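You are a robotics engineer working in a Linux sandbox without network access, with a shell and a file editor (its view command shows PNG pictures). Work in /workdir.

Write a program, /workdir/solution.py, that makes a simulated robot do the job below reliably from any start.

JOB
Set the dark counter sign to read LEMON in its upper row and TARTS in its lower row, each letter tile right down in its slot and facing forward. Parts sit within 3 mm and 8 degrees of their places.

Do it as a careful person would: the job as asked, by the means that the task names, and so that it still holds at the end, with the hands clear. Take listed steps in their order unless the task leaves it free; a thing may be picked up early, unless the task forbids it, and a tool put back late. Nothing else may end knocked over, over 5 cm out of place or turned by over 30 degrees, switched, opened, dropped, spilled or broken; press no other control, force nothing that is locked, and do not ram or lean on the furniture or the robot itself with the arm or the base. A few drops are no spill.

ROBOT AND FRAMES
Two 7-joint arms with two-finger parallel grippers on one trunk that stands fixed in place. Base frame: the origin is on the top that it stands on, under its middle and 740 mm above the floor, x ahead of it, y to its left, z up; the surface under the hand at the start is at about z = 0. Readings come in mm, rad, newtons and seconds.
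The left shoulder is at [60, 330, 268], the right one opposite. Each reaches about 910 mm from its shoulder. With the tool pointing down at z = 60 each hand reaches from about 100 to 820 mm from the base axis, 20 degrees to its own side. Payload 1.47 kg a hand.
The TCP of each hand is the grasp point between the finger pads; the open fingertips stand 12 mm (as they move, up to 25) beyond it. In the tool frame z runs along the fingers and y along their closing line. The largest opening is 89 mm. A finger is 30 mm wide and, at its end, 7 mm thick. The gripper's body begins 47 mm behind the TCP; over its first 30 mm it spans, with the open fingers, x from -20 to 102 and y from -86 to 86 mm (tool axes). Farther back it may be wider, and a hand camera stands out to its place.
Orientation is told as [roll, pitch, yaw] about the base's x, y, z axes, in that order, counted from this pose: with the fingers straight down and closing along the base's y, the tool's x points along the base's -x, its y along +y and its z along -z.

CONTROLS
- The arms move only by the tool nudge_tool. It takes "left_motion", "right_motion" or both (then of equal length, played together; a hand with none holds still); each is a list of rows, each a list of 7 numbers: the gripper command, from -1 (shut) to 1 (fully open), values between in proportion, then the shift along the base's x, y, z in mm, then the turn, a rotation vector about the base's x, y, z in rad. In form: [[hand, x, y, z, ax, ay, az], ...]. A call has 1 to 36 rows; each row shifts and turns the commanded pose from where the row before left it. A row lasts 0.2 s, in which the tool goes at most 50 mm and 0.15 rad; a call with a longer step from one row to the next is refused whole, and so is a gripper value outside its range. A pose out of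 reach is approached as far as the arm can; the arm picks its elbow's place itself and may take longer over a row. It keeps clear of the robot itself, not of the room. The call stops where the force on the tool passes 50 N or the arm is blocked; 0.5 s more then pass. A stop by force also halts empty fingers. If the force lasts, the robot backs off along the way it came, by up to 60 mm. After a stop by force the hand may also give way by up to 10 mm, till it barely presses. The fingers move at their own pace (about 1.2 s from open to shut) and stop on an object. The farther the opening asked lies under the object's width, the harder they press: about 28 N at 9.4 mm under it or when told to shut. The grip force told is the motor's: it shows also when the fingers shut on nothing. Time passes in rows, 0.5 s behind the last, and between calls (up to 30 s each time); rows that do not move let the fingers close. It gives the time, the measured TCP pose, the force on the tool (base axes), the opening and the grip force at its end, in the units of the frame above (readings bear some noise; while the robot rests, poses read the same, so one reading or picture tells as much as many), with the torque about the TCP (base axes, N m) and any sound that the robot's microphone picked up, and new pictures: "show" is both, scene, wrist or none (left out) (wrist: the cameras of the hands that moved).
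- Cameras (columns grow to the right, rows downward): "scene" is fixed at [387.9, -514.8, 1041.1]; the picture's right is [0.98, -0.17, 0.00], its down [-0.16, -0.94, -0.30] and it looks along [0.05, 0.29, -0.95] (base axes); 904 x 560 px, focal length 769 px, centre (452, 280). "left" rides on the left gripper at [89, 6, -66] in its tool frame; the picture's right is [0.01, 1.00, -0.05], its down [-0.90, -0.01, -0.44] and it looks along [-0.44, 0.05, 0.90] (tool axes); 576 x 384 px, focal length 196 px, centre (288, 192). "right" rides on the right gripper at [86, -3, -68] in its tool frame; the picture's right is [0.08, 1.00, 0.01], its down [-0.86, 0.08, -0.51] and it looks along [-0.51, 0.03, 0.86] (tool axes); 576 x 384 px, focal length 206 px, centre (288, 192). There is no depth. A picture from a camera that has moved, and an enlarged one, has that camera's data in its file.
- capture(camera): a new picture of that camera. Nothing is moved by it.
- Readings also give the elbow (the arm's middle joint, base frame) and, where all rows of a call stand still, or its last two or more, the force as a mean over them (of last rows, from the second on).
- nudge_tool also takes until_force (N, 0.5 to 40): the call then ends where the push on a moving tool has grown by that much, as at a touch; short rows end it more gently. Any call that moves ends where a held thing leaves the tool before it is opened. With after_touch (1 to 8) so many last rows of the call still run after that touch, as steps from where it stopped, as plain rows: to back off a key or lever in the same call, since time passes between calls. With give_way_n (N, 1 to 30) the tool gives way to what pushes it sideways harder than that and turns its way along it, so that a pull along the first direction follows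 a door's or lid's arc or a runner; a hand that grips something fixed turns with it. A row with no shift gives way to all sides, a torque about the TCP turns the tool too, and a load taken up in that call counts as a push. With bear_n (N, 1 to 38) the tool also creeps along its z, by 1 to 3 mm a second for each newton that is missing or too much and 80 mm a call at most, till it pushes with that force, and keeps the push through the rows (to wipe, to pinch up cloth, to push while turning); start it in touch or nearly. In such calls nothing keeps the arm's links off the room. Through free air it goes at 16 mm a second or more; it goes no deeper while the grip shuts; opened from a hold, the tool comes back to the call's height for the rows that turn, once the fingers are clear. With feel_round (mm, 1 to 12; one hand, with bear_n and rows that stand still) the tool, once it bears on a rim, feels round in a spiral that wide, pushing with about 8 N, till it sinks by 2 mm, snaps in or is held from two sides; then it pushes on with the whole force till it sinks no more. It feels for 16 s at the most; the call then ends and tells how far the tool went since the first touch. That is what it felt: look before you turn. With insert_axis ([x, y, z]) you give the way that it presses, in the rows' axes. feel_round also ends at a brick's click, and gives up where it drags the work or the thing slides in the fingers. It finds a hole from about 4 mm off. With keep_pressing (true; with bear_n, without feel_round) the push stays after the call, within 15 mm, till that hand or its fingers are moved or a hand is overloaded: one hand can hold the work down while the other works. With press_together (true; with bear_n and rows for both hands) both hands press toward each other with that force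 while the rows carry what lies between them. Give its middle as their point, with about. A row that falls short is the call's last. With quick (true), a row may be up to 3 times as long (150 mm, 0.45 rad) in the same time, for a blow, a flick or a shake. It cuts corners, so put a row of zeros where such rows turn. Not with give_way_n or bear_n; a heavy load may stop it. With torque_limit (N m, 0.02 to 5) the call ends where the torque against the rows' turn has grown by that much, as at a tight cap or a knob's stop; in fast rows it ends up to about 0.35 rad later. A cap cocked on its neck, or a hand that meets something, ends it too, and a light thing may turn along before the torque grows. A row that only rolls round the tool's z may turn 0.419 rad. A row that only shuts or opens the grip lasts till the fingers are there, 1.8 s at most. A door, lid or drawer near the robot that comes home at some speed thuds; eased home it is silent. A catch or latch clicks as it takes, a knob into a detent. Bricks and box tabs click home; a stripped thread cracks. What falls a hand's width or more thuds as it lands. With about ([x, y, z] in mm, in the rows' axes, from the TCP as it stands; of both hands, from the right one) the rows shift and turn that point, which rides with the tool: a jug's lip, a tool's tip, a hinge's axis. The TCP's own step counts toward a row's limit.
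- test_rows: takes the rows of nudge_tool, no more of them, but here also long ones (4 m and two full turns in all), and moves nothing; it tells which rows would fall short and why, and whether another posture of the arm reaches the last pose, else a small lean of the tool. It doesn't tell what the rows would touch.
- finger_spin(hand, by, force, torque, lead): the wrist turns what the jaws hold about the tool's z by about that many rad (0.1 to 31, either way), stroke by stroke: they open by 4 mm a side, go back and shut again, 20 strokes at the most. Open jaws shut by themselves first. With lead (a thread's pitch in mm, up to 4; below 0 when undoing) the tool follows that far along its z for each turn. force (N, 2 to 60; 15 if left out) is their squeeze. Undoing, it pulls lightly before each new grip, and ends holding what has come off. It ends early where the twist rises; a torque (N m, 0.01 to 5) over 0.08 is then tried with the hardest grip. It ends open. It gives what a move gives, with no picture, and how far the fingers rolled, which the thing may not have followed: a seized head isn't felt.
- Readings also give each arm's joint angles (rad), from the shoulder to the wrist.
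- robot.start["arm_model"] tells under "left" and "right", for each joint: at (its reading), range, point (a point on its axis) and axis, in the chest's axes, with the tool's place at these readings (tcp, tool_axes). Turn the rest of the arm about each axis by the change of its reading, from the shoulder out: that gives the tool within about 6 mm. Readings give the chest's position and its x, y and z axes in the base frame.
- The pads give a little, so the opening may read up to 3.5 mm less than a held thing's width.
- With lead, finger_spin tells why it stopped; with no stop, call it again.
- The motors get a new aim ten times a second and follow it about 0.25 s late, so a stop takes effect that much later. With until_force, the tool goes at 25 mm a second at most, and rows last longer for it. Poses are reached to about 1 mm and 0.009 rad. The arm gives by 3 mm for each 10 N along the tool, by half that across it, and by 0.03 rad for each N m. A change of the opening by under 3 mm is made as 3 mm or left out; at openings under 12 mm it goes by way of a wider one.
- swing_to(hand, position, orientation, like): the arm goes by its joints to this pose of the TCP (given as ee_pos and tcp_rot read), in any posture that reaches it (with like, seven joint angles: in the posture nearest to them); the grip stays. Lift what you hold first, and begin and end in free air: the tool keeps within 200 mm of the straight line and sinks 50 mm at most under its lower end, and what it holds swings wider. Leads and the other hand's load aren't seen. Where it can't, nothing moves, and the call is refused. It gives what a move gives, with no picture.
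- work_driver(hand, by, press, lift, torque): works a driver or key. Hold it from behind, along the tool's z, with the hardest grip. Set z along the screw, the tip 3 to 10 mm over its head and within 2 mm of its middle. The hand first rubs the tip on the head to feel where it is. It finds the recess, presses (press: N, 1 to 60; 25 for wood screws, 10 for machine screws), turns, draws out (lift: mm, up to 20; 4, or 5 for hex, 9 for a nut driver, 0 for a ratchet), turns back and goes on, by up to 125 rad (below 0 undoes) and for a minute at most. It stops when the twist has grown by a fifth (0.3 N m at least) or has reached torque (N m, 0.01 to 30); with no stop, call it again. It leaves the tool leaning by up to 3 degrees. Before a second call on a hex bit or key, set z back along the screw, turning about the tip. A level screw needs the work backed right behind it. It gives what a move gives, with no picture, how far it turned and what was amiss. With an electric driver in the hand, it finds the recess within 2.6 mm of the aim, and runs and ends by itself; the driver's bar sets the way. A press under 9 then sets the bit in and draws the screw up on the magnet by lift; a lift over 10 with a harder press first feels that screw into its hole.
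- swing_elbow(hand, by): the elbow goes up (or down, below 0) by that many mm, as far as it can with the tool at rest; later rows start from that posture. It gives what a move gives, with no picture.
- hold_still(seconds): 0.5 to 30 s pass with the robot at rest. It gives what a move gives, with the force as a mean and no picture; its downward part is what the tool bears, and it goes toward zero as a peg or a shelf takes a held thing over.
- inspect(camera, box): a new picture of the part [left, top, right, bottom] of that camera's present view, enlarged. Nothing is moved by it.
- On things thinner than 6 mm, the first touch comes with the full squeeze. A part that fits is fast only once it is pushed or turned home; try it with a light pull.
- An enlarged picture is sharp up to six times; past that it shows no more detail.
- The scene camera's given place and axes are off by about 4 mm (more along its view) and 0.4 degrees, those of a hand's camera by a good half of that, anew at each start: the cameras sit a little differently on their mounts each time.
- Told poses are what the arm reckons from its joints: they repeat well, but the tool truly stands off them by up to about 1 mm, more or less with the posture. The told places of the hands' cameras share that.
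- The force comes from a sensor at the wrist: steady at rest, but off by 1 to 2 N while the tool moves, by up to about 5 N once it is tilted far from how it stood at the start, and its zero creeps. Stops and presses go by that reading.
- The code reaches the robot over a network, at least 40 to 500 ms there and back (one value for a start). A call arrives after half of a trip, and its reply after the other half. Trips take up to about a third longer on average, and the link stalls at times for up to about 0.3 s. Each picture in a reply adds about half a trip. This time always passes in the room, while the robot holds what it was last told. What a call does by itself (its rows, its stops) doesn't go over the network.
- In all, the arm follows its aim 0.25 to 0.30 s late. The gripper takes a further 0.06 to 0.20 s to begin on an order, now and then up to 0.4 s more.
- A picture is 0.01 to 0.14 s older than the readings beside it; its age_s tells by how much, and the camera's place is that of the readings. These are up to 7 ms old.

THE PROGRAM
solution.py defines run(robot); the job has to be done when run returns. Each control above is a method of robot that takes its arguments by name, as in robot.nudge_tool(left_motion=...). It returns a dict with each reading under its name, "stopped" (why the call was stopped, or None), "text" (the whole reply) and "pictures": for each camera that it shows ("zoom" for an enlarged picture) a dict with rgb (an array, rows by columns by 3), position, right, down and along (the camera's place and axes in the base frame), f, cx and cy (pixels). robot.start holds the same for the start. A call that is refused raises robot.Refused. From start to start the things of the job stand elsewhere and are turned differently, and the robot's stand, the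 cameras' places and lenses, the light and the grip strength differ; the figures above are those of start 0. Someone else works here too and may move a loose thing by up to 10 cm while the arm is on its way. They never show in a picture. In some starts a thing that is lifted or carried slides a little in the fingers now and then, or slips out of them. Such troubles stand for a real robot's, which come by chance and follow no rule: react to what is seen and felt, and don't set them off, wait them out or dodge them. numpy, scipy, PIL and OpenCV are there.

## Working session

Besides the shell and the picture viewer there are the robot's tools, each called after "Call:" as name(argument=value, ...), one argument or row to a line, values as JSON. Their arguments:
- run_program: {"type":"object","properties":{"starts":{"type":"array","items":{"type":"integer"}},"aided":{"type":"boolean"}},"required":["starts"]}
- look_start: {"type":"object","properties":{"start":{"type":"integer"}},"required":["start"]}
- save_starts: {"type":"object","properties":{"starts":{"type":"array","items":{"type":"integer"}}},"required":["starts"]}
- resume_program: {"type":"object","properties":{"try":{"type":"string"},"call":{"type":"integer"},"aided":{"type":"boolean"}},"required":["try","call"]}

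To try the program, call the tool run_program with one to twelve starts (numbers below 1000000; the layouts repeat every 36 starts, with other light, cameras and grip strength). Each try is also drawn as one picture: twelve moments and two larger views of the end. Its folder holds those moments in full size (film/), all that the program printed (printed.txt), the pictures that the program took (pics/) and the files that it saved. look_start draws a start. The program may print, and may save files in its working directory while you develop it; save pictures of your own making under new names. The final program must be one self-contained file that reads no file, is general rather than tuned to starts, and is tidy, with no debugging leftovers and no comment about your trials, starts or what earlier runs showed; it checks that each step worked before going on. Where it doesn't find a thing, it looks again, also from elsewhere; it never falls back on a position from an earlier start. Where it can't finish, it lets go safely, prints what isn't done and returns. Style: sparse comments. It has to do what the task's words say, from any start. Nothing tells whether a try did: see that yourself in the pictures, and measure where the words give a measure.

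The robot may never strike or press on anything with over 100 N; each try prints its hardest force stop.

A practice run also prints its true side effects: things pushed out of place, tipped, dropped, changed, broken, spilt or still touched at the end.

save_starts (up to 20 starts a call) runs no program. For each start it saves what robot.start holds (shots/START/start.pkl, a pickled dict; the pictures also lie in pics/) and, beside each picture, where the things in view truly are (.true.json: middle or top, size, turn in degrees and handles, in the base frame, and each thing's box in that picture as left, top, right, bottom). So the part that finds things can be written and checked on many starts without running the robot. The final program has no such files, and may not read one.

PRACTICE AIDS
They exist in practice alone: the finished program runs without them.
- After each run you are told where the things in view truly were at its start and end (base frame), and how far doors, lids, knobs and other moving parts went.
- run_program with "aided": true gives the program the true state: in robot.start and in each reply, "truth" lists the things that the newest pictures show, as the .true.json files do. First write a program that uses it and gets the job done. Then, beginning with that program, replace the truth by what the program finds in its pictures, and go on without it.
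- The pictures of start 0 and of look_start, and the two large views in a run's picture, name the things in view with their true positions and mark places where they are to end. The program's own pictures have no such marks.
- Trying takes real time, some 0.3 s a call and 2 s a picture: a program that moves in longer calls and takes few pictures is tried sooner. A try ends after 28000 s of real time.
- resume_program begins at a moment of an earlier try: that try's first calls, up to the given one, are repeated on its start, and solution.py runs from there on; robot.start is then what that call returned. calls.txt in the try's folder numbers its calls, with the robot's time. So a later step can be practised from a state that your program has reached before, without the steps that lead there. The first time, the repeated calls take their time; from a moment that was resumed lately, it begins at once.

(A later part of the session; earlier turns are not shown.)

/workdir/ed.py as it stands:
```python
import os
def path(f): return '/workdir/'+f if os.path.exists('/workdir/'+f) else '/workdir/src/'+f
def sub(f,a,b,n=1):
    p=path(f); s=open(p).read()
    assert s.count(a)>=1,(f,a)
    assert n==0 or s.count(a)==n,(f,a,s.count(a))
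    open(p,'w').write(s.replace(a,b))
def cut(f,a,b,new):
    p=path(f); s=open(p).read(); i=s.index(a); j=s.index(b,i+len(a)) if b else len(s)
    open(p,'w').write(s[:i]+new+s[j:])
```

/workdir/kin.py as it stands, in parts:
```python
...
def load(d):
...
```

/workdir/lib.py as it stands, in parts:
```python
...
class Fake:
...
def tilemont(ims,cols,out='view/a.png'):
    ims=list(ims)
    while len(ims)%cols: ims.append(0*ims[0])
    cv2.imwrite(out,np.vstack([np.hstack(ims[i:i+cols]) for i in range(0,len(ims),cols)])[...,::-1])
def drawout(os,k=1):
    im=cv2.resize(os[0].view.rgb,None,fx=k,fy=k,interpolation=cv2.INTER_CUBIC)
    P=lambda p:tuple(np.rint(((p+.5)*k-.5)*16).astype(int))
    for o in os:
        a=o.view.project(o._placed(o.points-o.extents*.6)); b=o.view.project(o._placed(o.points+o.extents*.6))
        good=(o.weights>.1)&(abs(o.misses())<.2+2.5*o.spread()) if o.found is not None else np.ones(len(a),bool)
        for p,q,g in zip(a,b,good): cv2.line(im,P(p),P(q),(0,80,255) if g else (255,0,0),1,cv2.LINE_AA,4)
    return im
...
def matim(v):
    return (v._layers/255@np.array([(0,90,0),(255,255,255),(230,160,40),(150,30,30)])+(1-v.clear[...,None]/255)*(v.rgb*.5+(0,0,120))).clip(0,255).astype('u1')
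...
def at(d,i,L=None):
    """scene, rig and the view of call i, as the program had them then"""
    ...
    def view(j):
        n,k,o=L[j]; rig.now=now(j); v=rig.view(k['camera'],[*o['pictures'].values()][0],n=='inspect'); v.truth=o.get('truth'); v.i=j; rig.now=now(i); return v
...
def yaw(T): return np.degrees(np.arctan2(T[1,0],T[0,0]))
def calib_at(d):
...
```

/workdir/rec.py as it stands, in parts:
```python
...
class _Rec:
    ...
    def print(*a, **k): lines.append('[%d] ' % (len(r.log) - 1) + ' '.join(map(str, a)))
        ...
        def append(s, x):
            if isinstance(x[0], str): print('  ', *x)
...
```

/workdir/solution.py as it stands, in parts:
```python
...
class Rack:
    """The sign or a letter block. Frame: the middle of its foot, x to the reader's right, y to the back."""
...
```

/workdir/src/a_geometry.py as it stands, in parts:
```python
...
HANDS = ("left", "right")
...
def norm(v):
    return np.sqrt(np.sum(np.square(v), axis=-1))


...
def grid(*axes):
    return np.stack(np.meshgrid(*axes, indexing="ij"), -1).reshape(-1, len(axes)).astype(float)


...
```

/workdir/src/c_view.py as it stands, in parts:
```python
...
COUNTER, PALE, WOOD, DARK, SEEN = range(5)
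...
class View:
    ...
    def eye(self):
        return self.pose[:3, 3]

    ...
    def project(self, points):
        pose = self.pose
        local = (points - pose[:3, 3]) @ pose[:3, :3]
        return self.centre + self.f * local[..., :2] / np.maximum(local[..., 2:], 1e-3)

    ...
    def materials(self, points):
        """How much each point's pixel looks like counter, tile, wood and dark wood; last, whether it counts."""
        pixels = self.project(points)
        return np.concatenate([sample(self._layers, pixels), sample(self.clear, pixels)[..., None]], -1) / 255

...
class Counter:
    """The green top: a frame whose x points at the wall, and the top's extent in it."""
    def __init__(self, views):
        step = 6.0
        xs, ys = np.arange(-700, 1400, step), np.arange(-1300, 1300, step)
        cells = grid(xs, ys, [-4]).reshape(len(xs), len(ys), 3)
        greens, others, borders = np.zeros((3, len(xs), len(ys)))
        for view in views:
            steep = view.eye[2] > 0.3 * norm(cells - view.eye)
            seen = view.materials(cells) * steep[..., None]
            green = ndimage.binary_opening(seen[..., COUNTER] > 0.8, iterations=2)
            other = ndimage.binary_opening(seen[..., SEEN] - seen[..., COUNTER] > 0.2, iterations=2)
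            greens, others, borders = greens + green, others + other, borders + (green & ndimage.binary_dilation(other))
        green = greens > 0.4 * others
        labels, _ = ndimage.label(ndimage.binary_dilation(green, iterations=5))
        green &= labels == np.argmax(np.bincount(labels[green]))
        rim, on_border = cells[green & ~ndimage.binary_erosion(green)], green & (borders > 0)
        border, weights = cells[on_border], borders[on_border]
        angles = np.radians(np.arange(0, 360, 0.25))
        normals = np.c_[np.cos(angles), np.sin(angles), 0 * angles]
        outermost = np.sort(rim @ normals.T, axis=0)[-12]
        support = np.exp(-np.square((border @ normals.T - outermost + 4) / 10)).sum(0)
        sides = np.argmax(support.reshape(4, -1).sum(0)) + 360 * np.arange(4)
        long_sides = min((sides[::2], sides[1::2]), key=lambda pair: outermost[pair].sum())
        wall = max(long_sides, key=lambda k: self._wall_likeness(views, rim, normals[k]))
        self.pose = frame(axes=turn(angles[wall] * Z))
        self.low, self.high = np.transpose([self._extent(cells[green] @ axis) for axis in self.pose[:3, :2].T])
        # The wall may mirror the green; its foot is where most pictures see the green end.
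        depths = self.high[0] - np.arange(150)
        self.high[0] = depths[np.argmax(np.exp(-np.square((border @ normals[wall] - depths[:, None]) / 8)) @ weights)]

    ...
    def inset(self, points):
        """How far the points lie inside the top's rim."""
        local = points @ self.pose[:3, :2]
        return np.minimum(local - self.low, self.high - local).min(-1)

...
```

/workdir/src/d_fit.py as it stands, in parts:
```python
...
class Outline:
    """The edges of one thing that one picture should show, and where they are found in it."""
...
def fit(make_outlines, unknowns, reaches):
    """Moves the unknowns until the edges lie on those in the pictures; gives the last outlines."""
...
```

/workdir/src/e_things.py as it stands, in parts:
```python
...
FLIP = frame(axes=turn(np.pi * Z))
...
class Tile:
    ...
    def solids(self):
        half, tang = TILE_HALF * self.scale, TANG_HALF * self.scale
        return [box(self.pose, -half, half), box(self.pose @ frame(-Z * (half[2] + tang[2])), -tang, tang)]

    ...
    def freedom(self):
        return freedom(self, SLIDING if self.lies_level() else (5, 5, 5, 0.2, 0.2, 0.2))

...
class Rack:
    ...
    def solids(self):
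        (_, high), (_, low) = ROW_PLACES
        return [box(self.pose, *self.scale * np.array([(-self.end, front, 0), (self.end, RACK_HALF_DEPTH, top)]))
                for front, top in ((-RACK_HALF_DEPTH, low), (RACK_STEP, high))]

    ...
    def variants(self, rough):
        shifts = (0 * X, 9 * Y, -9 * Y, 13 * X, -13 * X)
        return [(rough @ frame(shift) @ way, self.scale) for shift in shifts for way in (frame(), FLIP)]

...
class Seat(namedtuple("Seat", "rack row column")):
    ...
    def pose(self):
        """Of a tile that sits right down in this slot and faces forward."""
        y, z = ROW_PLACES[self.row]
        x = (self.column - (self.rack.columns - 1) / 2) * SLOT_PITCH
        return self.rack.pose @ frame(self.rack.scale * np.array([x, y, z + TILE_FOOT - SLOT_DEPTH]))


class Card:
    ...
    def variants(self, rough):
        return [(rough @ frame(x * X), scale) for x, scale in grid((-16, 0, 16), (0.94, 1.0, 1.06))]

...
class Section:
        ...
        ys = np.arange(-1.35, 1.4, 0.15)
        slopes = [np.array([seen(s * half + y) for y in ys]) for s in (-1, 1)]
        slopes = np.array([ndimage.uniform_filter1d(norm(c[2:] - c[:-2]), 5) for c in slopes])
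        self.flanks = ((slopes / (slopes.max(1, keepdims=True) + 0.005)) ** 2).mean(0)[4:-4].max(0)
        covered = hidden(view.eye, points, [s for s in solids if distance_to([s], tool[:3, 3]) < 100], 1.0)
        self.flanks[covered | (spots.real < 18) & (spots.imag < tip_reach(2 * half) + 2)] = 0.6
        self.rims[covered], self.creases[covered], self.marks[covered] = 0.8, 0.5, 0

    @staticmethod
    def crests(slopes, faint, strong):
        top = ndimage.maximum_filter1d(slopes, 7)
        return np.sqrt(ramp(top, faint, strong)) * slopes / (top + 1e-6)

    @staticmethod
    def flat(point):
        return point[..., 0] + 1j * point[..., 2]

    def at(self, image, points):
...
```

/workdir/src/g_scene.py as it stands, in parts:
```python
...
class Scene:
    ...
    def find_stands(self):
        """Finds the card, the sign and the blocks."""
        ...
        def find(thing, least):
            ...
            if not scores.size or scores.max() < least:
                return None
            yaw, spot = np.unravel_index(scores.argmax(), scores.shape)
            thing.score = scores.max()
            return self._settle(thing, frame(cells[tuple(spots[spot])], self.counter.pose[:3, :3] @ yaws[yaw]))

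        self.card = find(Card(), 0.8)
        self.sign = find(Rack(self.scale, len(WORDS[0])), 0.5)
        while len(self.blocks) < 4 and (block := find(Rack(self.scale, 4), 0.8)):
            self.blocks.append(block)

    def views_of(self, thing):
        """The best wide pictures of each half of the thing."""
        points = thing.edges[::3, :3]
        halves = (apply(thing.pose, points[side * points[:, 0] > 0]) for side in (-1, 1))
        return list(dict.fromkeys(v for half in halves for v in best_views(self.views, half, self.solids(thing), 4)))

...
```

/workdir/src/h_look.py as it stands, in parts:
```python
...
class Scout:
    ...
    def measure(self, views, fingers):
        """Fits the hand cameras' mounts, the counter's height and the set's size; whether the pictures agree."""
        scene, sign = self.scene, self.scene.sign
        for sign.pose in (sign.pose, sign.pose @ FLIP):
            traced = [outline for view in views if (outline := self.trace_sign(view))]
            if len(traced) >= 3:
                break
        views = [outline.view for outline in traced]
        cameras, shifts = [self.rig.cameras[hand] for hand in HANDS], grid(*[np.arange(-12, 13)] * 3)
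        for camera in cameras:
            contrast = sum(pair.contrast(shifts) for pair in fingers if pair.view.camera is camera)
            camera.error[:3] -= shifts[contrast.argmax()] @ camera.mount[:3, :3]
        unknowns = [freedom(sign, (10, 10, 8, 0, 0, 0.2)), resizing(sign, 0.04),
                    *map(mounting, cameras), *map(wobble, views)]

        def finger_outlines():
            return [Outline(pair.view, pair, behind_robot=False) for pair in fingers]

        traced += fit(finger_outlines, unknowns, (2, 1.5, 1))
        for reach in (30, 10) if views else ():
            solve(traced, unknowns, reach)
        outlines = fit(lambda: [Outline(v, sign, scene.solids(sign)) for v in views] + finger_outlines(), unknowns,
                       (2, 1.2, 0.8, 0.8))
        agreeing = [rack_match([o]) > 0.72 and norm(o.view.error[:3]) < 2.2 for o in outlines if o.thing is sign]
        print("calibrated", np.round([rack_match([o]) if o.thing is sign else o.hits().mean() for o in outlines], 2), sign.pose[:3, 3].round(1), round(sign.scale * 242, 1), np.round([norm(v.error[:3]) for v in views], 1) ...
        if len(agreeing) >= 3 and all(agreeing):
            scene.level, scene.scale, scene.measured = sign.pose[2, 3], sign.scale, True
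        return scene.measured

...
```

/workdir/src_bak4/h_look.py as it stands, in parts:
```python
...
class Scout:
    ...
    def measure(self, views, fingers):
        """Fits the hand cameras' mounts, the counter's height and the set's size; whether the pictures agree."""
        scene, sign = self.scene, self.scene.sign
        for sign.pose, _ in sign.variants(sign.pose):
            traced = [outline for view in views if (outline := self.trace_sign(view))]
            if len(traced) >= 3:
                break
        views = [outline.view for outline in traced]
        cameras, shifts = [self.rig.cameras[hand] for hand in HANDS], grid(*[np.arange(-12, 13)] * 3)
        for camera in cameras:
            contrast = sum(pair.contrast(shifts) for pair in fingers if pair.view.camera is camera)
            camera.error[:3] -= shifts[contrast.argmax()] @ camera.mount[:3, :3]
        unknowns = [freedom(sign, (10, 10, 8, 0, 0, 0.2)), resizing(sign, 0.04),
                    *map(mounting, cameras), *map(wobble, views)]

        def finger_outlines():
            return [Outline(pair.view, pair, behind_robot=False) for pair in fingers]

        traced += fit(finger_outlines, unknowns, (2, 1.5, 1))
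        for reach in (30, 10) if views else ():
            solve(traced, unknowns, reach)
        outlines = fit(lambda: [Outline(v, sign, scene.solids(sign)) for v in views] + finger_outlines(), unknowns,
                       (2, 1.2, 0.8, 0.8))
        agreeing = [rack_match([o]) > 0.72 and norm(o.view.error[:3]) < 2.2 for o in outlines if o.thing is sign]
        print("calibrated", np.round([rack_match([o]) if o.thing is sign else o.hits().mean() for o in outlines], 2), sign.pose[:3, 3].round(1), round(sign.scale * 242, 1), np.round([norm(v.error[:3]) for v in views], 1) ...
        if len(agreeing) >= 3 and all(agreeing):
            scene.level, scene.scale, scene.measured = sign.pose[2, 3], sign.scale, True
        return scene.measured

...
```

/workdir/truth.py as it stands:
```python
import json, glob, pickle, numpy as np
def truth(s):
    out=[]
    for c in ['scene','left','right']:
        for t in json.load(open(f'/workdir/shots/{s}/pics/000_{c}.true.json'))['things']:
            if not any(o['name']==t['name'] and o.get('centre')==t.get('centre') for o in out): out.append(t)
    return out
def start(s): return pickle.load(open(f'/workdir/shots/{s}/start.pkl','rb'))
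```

```bash
cd /workdir && export OMP_NUM_THREADS=1 OPENBLAS_NUM_THREADS=1; cat > t_70.py <<'E'
exec(open('lib.py').read())
d='runs/031_start70'
SS=pickle.load(open(d+'/states.pkl','rb'))
last=None
for k,S in SS.items():
    c=S['counter']; s=(c['low'].round().tolist(),c['high'].round().tolist(),round(yaw(c['pose']),1),{h:g.round(3).tolist() for h,g in S['grey'].items()})
    if s!=last: print(k,s)
    last=s
for S in (pickle.load(open('runs/030_start34/states.pkl','rb'))[60+k] for k in range(20) if 60+k in pickle.load(open('runs/030_start34/states.pkl','rb'))):
    c=S['counter']; print('34',c['low'].round().tolist(),c['high'].round().tolist(),round(yaw(c['pose']),1)); break
st,sc,rig,v=at(d,48); L=st.L
rig.now=L[0][2]; V=[rig.view(h,L[0][2]['pictures'][h]) for h in HANDS]+[st.view(j) for j in range(1,48) if L[j][0]=='capture']
print(len(V))
ims=[]
for v in V[:16]: ims+=[cv2.resize(v.rgb,(288,192)),cv2.resize(matim(v),(288,192))]
tilemont(ims,6)
E
python3 t_70.py
```

```text
3 ([-188.0, -966.0], [692.0, 401.0], np.float64(-1.0), {'scene': [-0.11, -0.07], 'right': [-0.11, -0.07], 'left': [-0.11, -0.07]})
12 ([-185.0, -966.0], [694.0, 411.0], np.float64(-1.2), {'scene': [-0.166, -0.075], 'right': [-0.16, -0.076], 'left': [-0.156, -0.076]})
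49 ([-155.0, -964.0], [690.0, 406.0], np.float64(-1.0), {'scene': [-0.166, -0.075], 'right': [-0.157, -0.066], 'left': [-0.155, -0.074]})
118 ([-186.0, -966.0], [689.0, 403.0], np.float64(-1.0), {'scene': [-0.166, -0.075], 'right': [-0.148, -0.065], 'left': [-0.157, -0.077]})
34 [-160.0, -1081.0] [686.0, 402.0] -0.8
21
```

View /workdir/view/a.png

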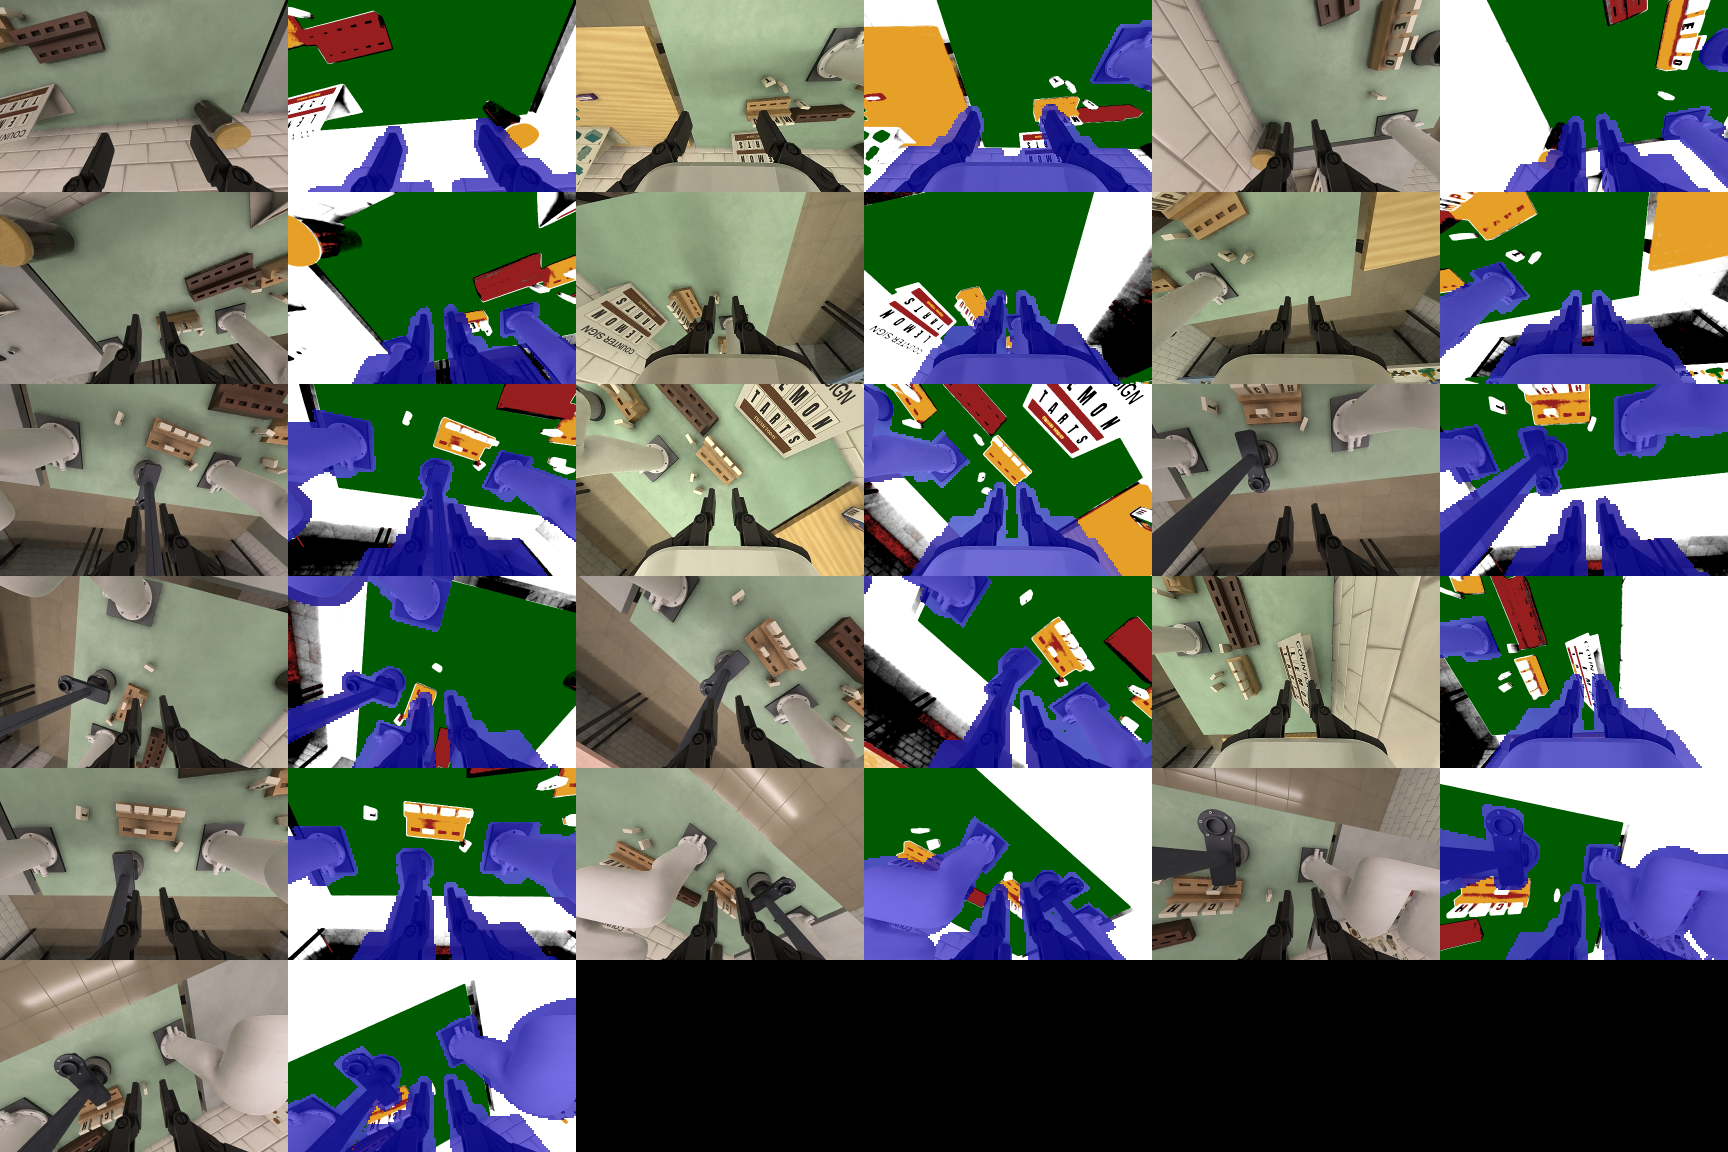

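```bash
cd /workdir && export OMP_NUM_THREADS=1 OPENBLAS_NUM_THREADS=1; cat > t_70.py <<'E'
exec(open('lib.py').read())
d='runs/031_start70'
st,sc,rig,v=at(d,116); L=st.L
rig.now=L[0][2]; V=[rig.view('scene',L[0][2]['pictures']['scene'])]+[st.view(j) for j in range(72,116) if L[j][0]=='capture']
print(len(V))
step=6.
xs, ys = np.arange(-700, 1400, step), np.arange(-1300, 1300, step)
cells = grid(xs, ys, [-4]).reshape(len(xs), len(ys), 3)
greens, others, borders = np.zeros((3, len(xs), len(ys)))
for view in V:
    steep = view.eye[2] > 0.3 * norm(cells - view.eye)
    seen = view.materials(cells) * steep[..., None]
    green = ndimage.binary_opening(seen[..., COUNTER] > 0.8, iterations=2)
    other = ndimage.binary_opening(seen[..., SEEN] - seen[..., COUNTER] > 0.2, iterations=2)
    greens, others, borders = greens + green, others + other, borders + (green & ndimage.binary_dilation(other))
green = greens > 0.4 * others
c=Counter(V); print(c.low,c.high,yaw(c.pose))
im=np.dstack([np.clip(others*40,0,255),green*200,(abs(c.inset(cells))<3)*255]).astype('u1')
cv2.imwrite('view/a.png',cv2.resize(im,None,fx=3,fy=3,interpolation=0)[...,::-1])
E
python3 t_70.py
```

```text
23
[-186.09 -966.02] [688.74 403.84] -1.0000000000000029
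```

View /workdir/view/a.png

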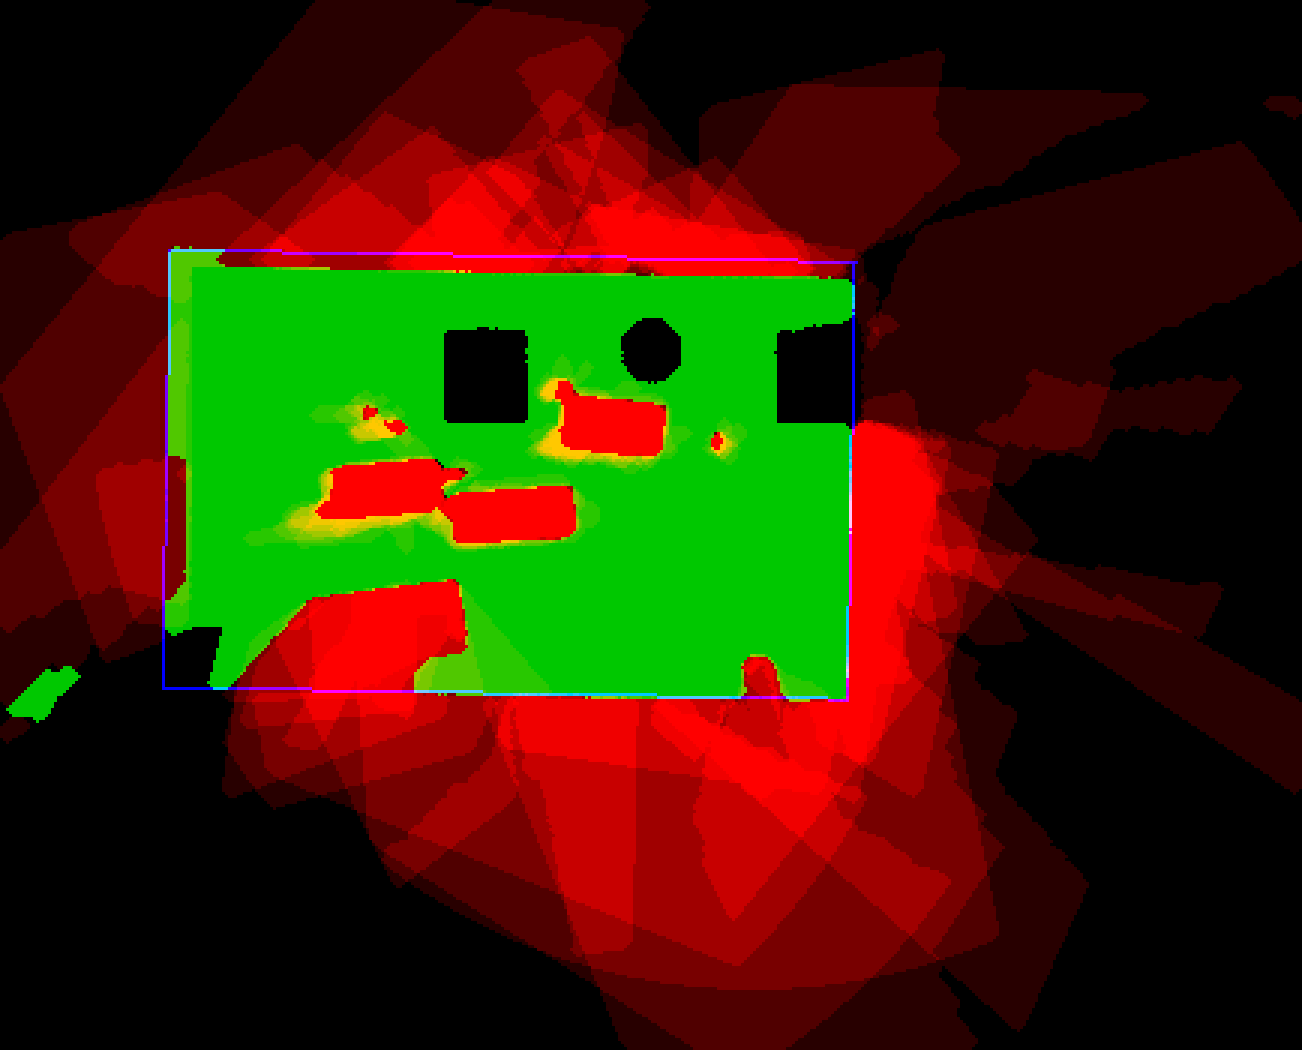

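```bash
cd /workdir && export OMP_NUM_THREADS=1 OPENBLAS_NUM_THREADS=1; cat > e1.py <<'E'
from ed import *
cut('c_view.py','        self.low, self.high = np.transpose','    @staticmethod\n    def _wall_likeness','''        ahead, across = self.pose[:3, :2].T

        def edge(normal, doubt=60):
            """Where most pictures see the green end; the wall may mirror it far beyond that."""
            depths = self._farthest(cells[green] @ normal) - np.arange(doubt)
            return depths[np.argmax(np.exp(-np.square((border @ normal - depths[:, None]) / 8)) @ weights)]

        self.low, self.high = -np.array([edge(-ahead), edge(-across)]), np.array([edge(ahead, 150), edge(across)])

    @staticmethod
    def _farthest(values):
        """The largest of the values, without small groups that stand apart."""
        values = np.sort(values)[12::12]
        groups = np.split(values, 1 + np.flatnonzero(np.diff(values) > 10))
        return [group for group in groups if len(group) > 0.03 * max(map(len, groups))][-1][-1]

''')
E
PYTHONPATH=. python3 e1.py
cat > t_70.py <<'E'
exec(open('lib.py').read())
d='runs/031_start70'
st,sc,rig,v=at(d,48); L=st.L
rig.now=L[0][2]; sc.views=[rig.view(h,L[0][2]['pictures'][h]) for h in HANDS]+[st.view(j) for j in range(1,48) if L[j][0]=='capture']
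sc.measured=False; sc.level,sc.scale=-5.,.97
_s=Scene._settle
def s(self,t,r):
    print('rough',r[:3,3],yaw(r)); o=_s(self,t,r); print('  ->',t.pose[:3,3],yaw(t.pose),t.scale,np.round(t.matches,2),len(self.views_of(t))); return o
Scene._settle=s
sc.find_stands()
vs=sc.views_of(sc.sign)
os=fit(lambda:[Outline(v,sc.sign,sc.solids(sc.sign)) for v in vs],[freedom(sc.sign,(.01,.01,0,0,0,0))],(2,))
ims=[]
for o in os:
    im=drawout([o],3); c=(o.view.project(sc.sign.pose[None,:3,3])[0]*3).astype(int)
    ims.append(cv2.warpAffine(im,np.float32([[1,0,250-c[0]],[0,1,200-c[1]]]),(500,400)))
tilemont(ims,3)
E
python3 t_70.py; grep -n "def variants" -A16 src/e_things.py
```

```text
rough [ 547.34 -533.38   -5.  ] -85.00000000000003
  -> [ 547.19 -540.3    -5.  ] -82.98668882086525 0.910894252385479 [0.53 0.49 0.52 0.53 0.52 0.51 0.59 0.47 0.44] 6
rough [ 319.84 -273.37   -5.  ] 95.0
  -> [ 324.56 -271.63   -5.  ] 94.42100051994471 0.9552085944156339 [0.71 0.56 0.47 0.51 0.71 0.57 0.65 0.54 0.66 0.54] 5
rough [147.36 -70.33  -5.  ] -97.00000000000001
  -> [143.41 -71.15  -5.  ] -96.48747588769955 0.9644665596885097 [0.72 0.5  0.46 0.37 0.73 0.45 0.57 0.42 0.56 0.45] 5
rough [ 267.52 -520.49   -5.  ] -88.99999999999999
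  -> [ 267.69 -525.46   -5.  ] -84.94283159051943 0.9579014515232082 [0.55 0.46 0.45 0.49 0.55 0.43 0.55 0.44 0.45 0.47] 5
91:    def variants(self, rough):
92-        shifts = (0 * X, 9 * Y, -9 * Y, 13 * X, -13 * X)
93-        return [(rough @ frame(shift) @ way, self.scale) for shift in shifts for way in (frame(), FLIP)]
94-
95-    def probes(self):
96-        across = np.linspace(8 - self.end, self.end - 8, 12)
97-        tops = np.vstack([grid(across, (-41, -8, 4), [23]), grid(across, (16, 41), [53])])
98-        colour = dict(dark=1, wood=-0.3) if self.columns == len(WORDS[0]) else dict(wood=1, dark=0.6)
99-        return np.vstack([probes(tops, counter=-1, pale=0.3, **colour),
100-                          probes(ring(self.end + 12, RACK_HALF_DEPTH + 9, 11), counter=0.4)])
101-
102-
103-class Seat(namedtuple("Seat", "rack row column")):
104-    @property
105-    def pose(self):
106-        """Of a tile that sits right down in this slot and faces forward."""
107-        y, z = ROW_PLACES[self.row]
--
132:    def variants(self, rough):
133-        return [(rough @ frame(x * X), scale) for x, scale in grid((-16, 0, 16), (0.94, 1.0, 1.06))]
134-
135-    def probes(self):
136-        across = np.linspace(-112, 112, 9)
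137-        bars, paper = (apply(self.BOARD, grid(across, [0], heights)) for heights in ((20, 36, 107), (55, 90, 130, 180)))
138-        return np.vstack([probes(bars, counter=-0.3, wood=0.5, dark=0.5), probes(paper, counter=-0.5, pale=0.5),
139-                          probes(grid(np.linspace(-130, 130, 9), (-60, 0, 60), [4]), counter=-1),
140-                          probes(ring(170, 90, 11), counter=0.4)])
141-
142-
143-# The tiles' typeface: 32 rows of 24 one-millimetre bits. The last four keep look-alikes from passing.
144-GLYPHS = {
145-    "L": "01e00003f00003f00003f00003f00003f00003f00003f00003f00003f00003f00003f00003f00003f00003f00003f000"
146-         "03f00003f00003f00003f00003f00003f00003f00003f00003f00003f00003ffc003ffc003ffc003ffc003ffc0007800",
147-    "E": "01ff8003ffc003ffc003ffc003ffc003ffc003f00003f00003f00003f00003f00003f00003f80003ffc003ffc003ffc0"
148-         "03ffc003ffc003f00003f00003f00003f00003f00003f00003f00003f80003ffc003ffc003ffe003ffc003ffc0007ac0",
```

View /workdir/view/a.png

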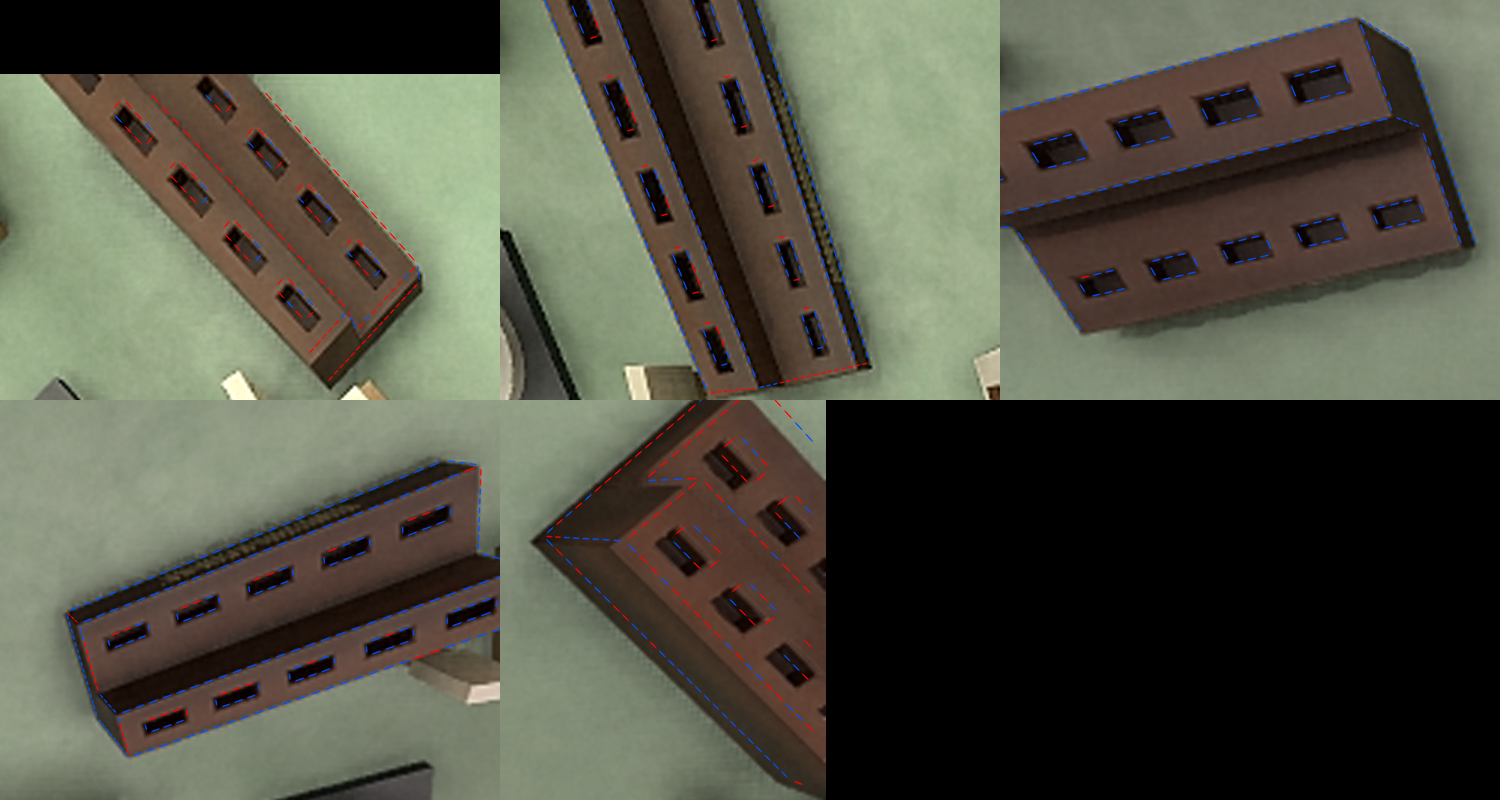

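```bash
cd /workdir && export OMP_NUM_THREADS=1 OPENBLAS_NUM_THREADS=1; cat > e1.py <<'E'
from ed import *
sub('h_look.py','for sign.pose in (sign.pose, sign.pose @ FLIP):','for sign.pose, _ in sign.variants(sign.pose):')
E
PYTHONPATH=. python3 e1.py
cat > t_70.py <<'E'
exec(open('lib.py').read())
import time
d='runs/031_start70'
st,sc,rig,views,fingers,t=calib_at(d)
_,s0,_,_=at(d,49); sc.sign.pose=s0.sign.pose; sc.sign.scale=228.6/242; sc.measured=False
for h in HANDS: rig.cameras[h].error=np.zeros(6)
print(sc.sign.pose[:3,3],yaw(sc.sign.pose),len(views)); t0=time.time()
print(st.scout.measure(views,fingers),time.time()-t0,t)
E
python3 t_70.py &
(timeout 560 python3 t_score.py runs/031_start* runs/030_start* runs/029_start* runs/028_start1[56] > o1.txt 2>&1); wait; cat o1.txt
```

```text
[ 322.95 -255.74   -5.  ] 94.51913746250852 6
calibrated [0.91 1.   0.96 0.99 1.   1.   0.97 1.   1.   1.   1.   1.  ] [ 322.4 -274.6   -8.1] 234.3 [0.4 0.4 0.3 0.7 0.6 0.2]
True 40.44484782218933 {'name': 'counter sign', 'centre': [323.0, -274.0, 18.0], 'size': [235.0, 93.0, 52.0], 'yaw': 94.0, 'tilt': 0, 'foot_top_z': [-8.0, 44.0]}
031_start100 C:1.28 R5:1.06 R4:1.16 R4:1.14 R4:0.00 [16, 6, -1, -9] [8, 7, -3, -11] n14 [] []
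031_start101 C:1.29 R5:1.17 R4:1.25 R4:1.05 R4:0.31 [-1, 9, -1, -9] [4, 3, 2, -10] n14 [] []
031_start102 C:1.24 R5:1.23 R4:1.21 R4:1.18 R4:0.29 [4, 17, 3, -10] [5, 16, 2, -4] n14 [] []
031_start35 C:1.20 R5:1.01 R4:1.08 R4:0.96 R4:0.46 [10, 2, 2, -8] [11, 1, 0, -7] n14 [] []
031_start70 C:1.18 R5:1.23 R4:1.18 R4:1.16 R4:0.13 [8, 39, 2, -2] [4, 44, 1, -5] 
031_start71 C:1.28 R5:1.12 R4:1.17 R4:1.16 R4:0.00 [4, -1, 6, -2] [7, 5, 6, -2] n14 [] []
030_start32 C:1.24 R5:1.10 R4:1.25 R4:1.16 R4:0.52 [11, 20, 2, 2] [11, 24, 2, -3] n14 [] []
030_start34 C:1.23 R5:1.22 R4:1.20 R4:1.16 R4:0.31 [4, 156, 8, -1] [7, 156, 3, -1] n14 [] []
030_start35 C:1.23 R5:0.96 R4:1.08 R4:0.98 R4:0.75 [16, 11, 1, -3] [7, 7, 0, -4] 
030_start52 C:1.22 R5:1.39 R4:1.24 R4:1.18 R4:0.16 [5, 5, 1, -1] [4, 4, 1, -2] n14 [] []
030_start61 C:1.18 R5:1.31 R4:1.22 R4:1.20 R4:0.00 [6, 12, 0, -14] [7, 11, 0, -10] n15 [] [[-46.0, 369.0, 15.0]]
030_start69 C:1.23 R5:1.35 R4:1.23 R4:1.14 R4:0.05 [12, 14, 5, 4] [11, 14, 3, -2] n14 [] []
029_start25 C:1.25 R5:1.30 R4:1.23 R4:1.19 R4:0.00 [6, 10, 6, -6] [5, 9, 5, -13] n14 [] []
029_start26 C:1.23 R5:1.36 R4:1.24 R4:1.23 R4:0.24 [6, 15, 0, -6] [9, 12, 0, -6] n15 [] [[666.0, 611.0, 33.0]]
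029_start27 C:1.22 R5:1.26 R4:1.21 R4:1.16 R4:0.19 [11, 6, 1, -6] [5, 9, -1, -5] n14 [] []
029_start28 C:1.28 R5:1.05 R4:1.17 R4:1.15 R4:0.20 [11, 3, -2, -5] [9, 5, -2, -9] n14 [] []
029_start30 C:1.27 R5:1.33 R4:1.22 R4:1.18 R4:0.00 [7, 4, 1, -5] [5, 5, 0, -6] n14 [] []
029_start31 C:1.25 R5:1.34 R4:1.14 R4:0.98 R4:0.37 [2, 10, 0, -6] [8, 7, -1, -9] n14 [] []
028_start15 C:1.24 R5:1.33 R4:1.25 R4:1.22 R4:0.56 [3, 7, -11, -10] [5, 21, -11, -11] n14 [] []
028_start16 C:1.26 R5:1.38 R4:1.23 R4:1.21 R4:0.00 [8, 10, 3, -3] [7, 9, 3, -6] n13 [([164.0, 135.0, 65.0], 0, 8), ([184.0, 46.0, 65.0], 0, 26), ([142.0, -10.0, 35.0], 0, 13), ([122.0, 79.0, 35.0], 0, 70), ([174.0, 90.0, 65.0], 0,
```

```bash
cd /workdir && cat > e1.py <<'E'
from ed import *
sub('g_scene.py','(block := find(Rack(self.scale, 4), 0.8))','(block := find(Rack(self.scale, 4), 0.7 + 0.1 * len(self.blocks)))')
E
PYTHONPATH=. python3 e1.py; cat src/*.py rec.py rec_survey.py > solution.py; python3 -c "import ast;ast.parse(open('/workdir/solution.py').read())"
```

```text
(no output)
```

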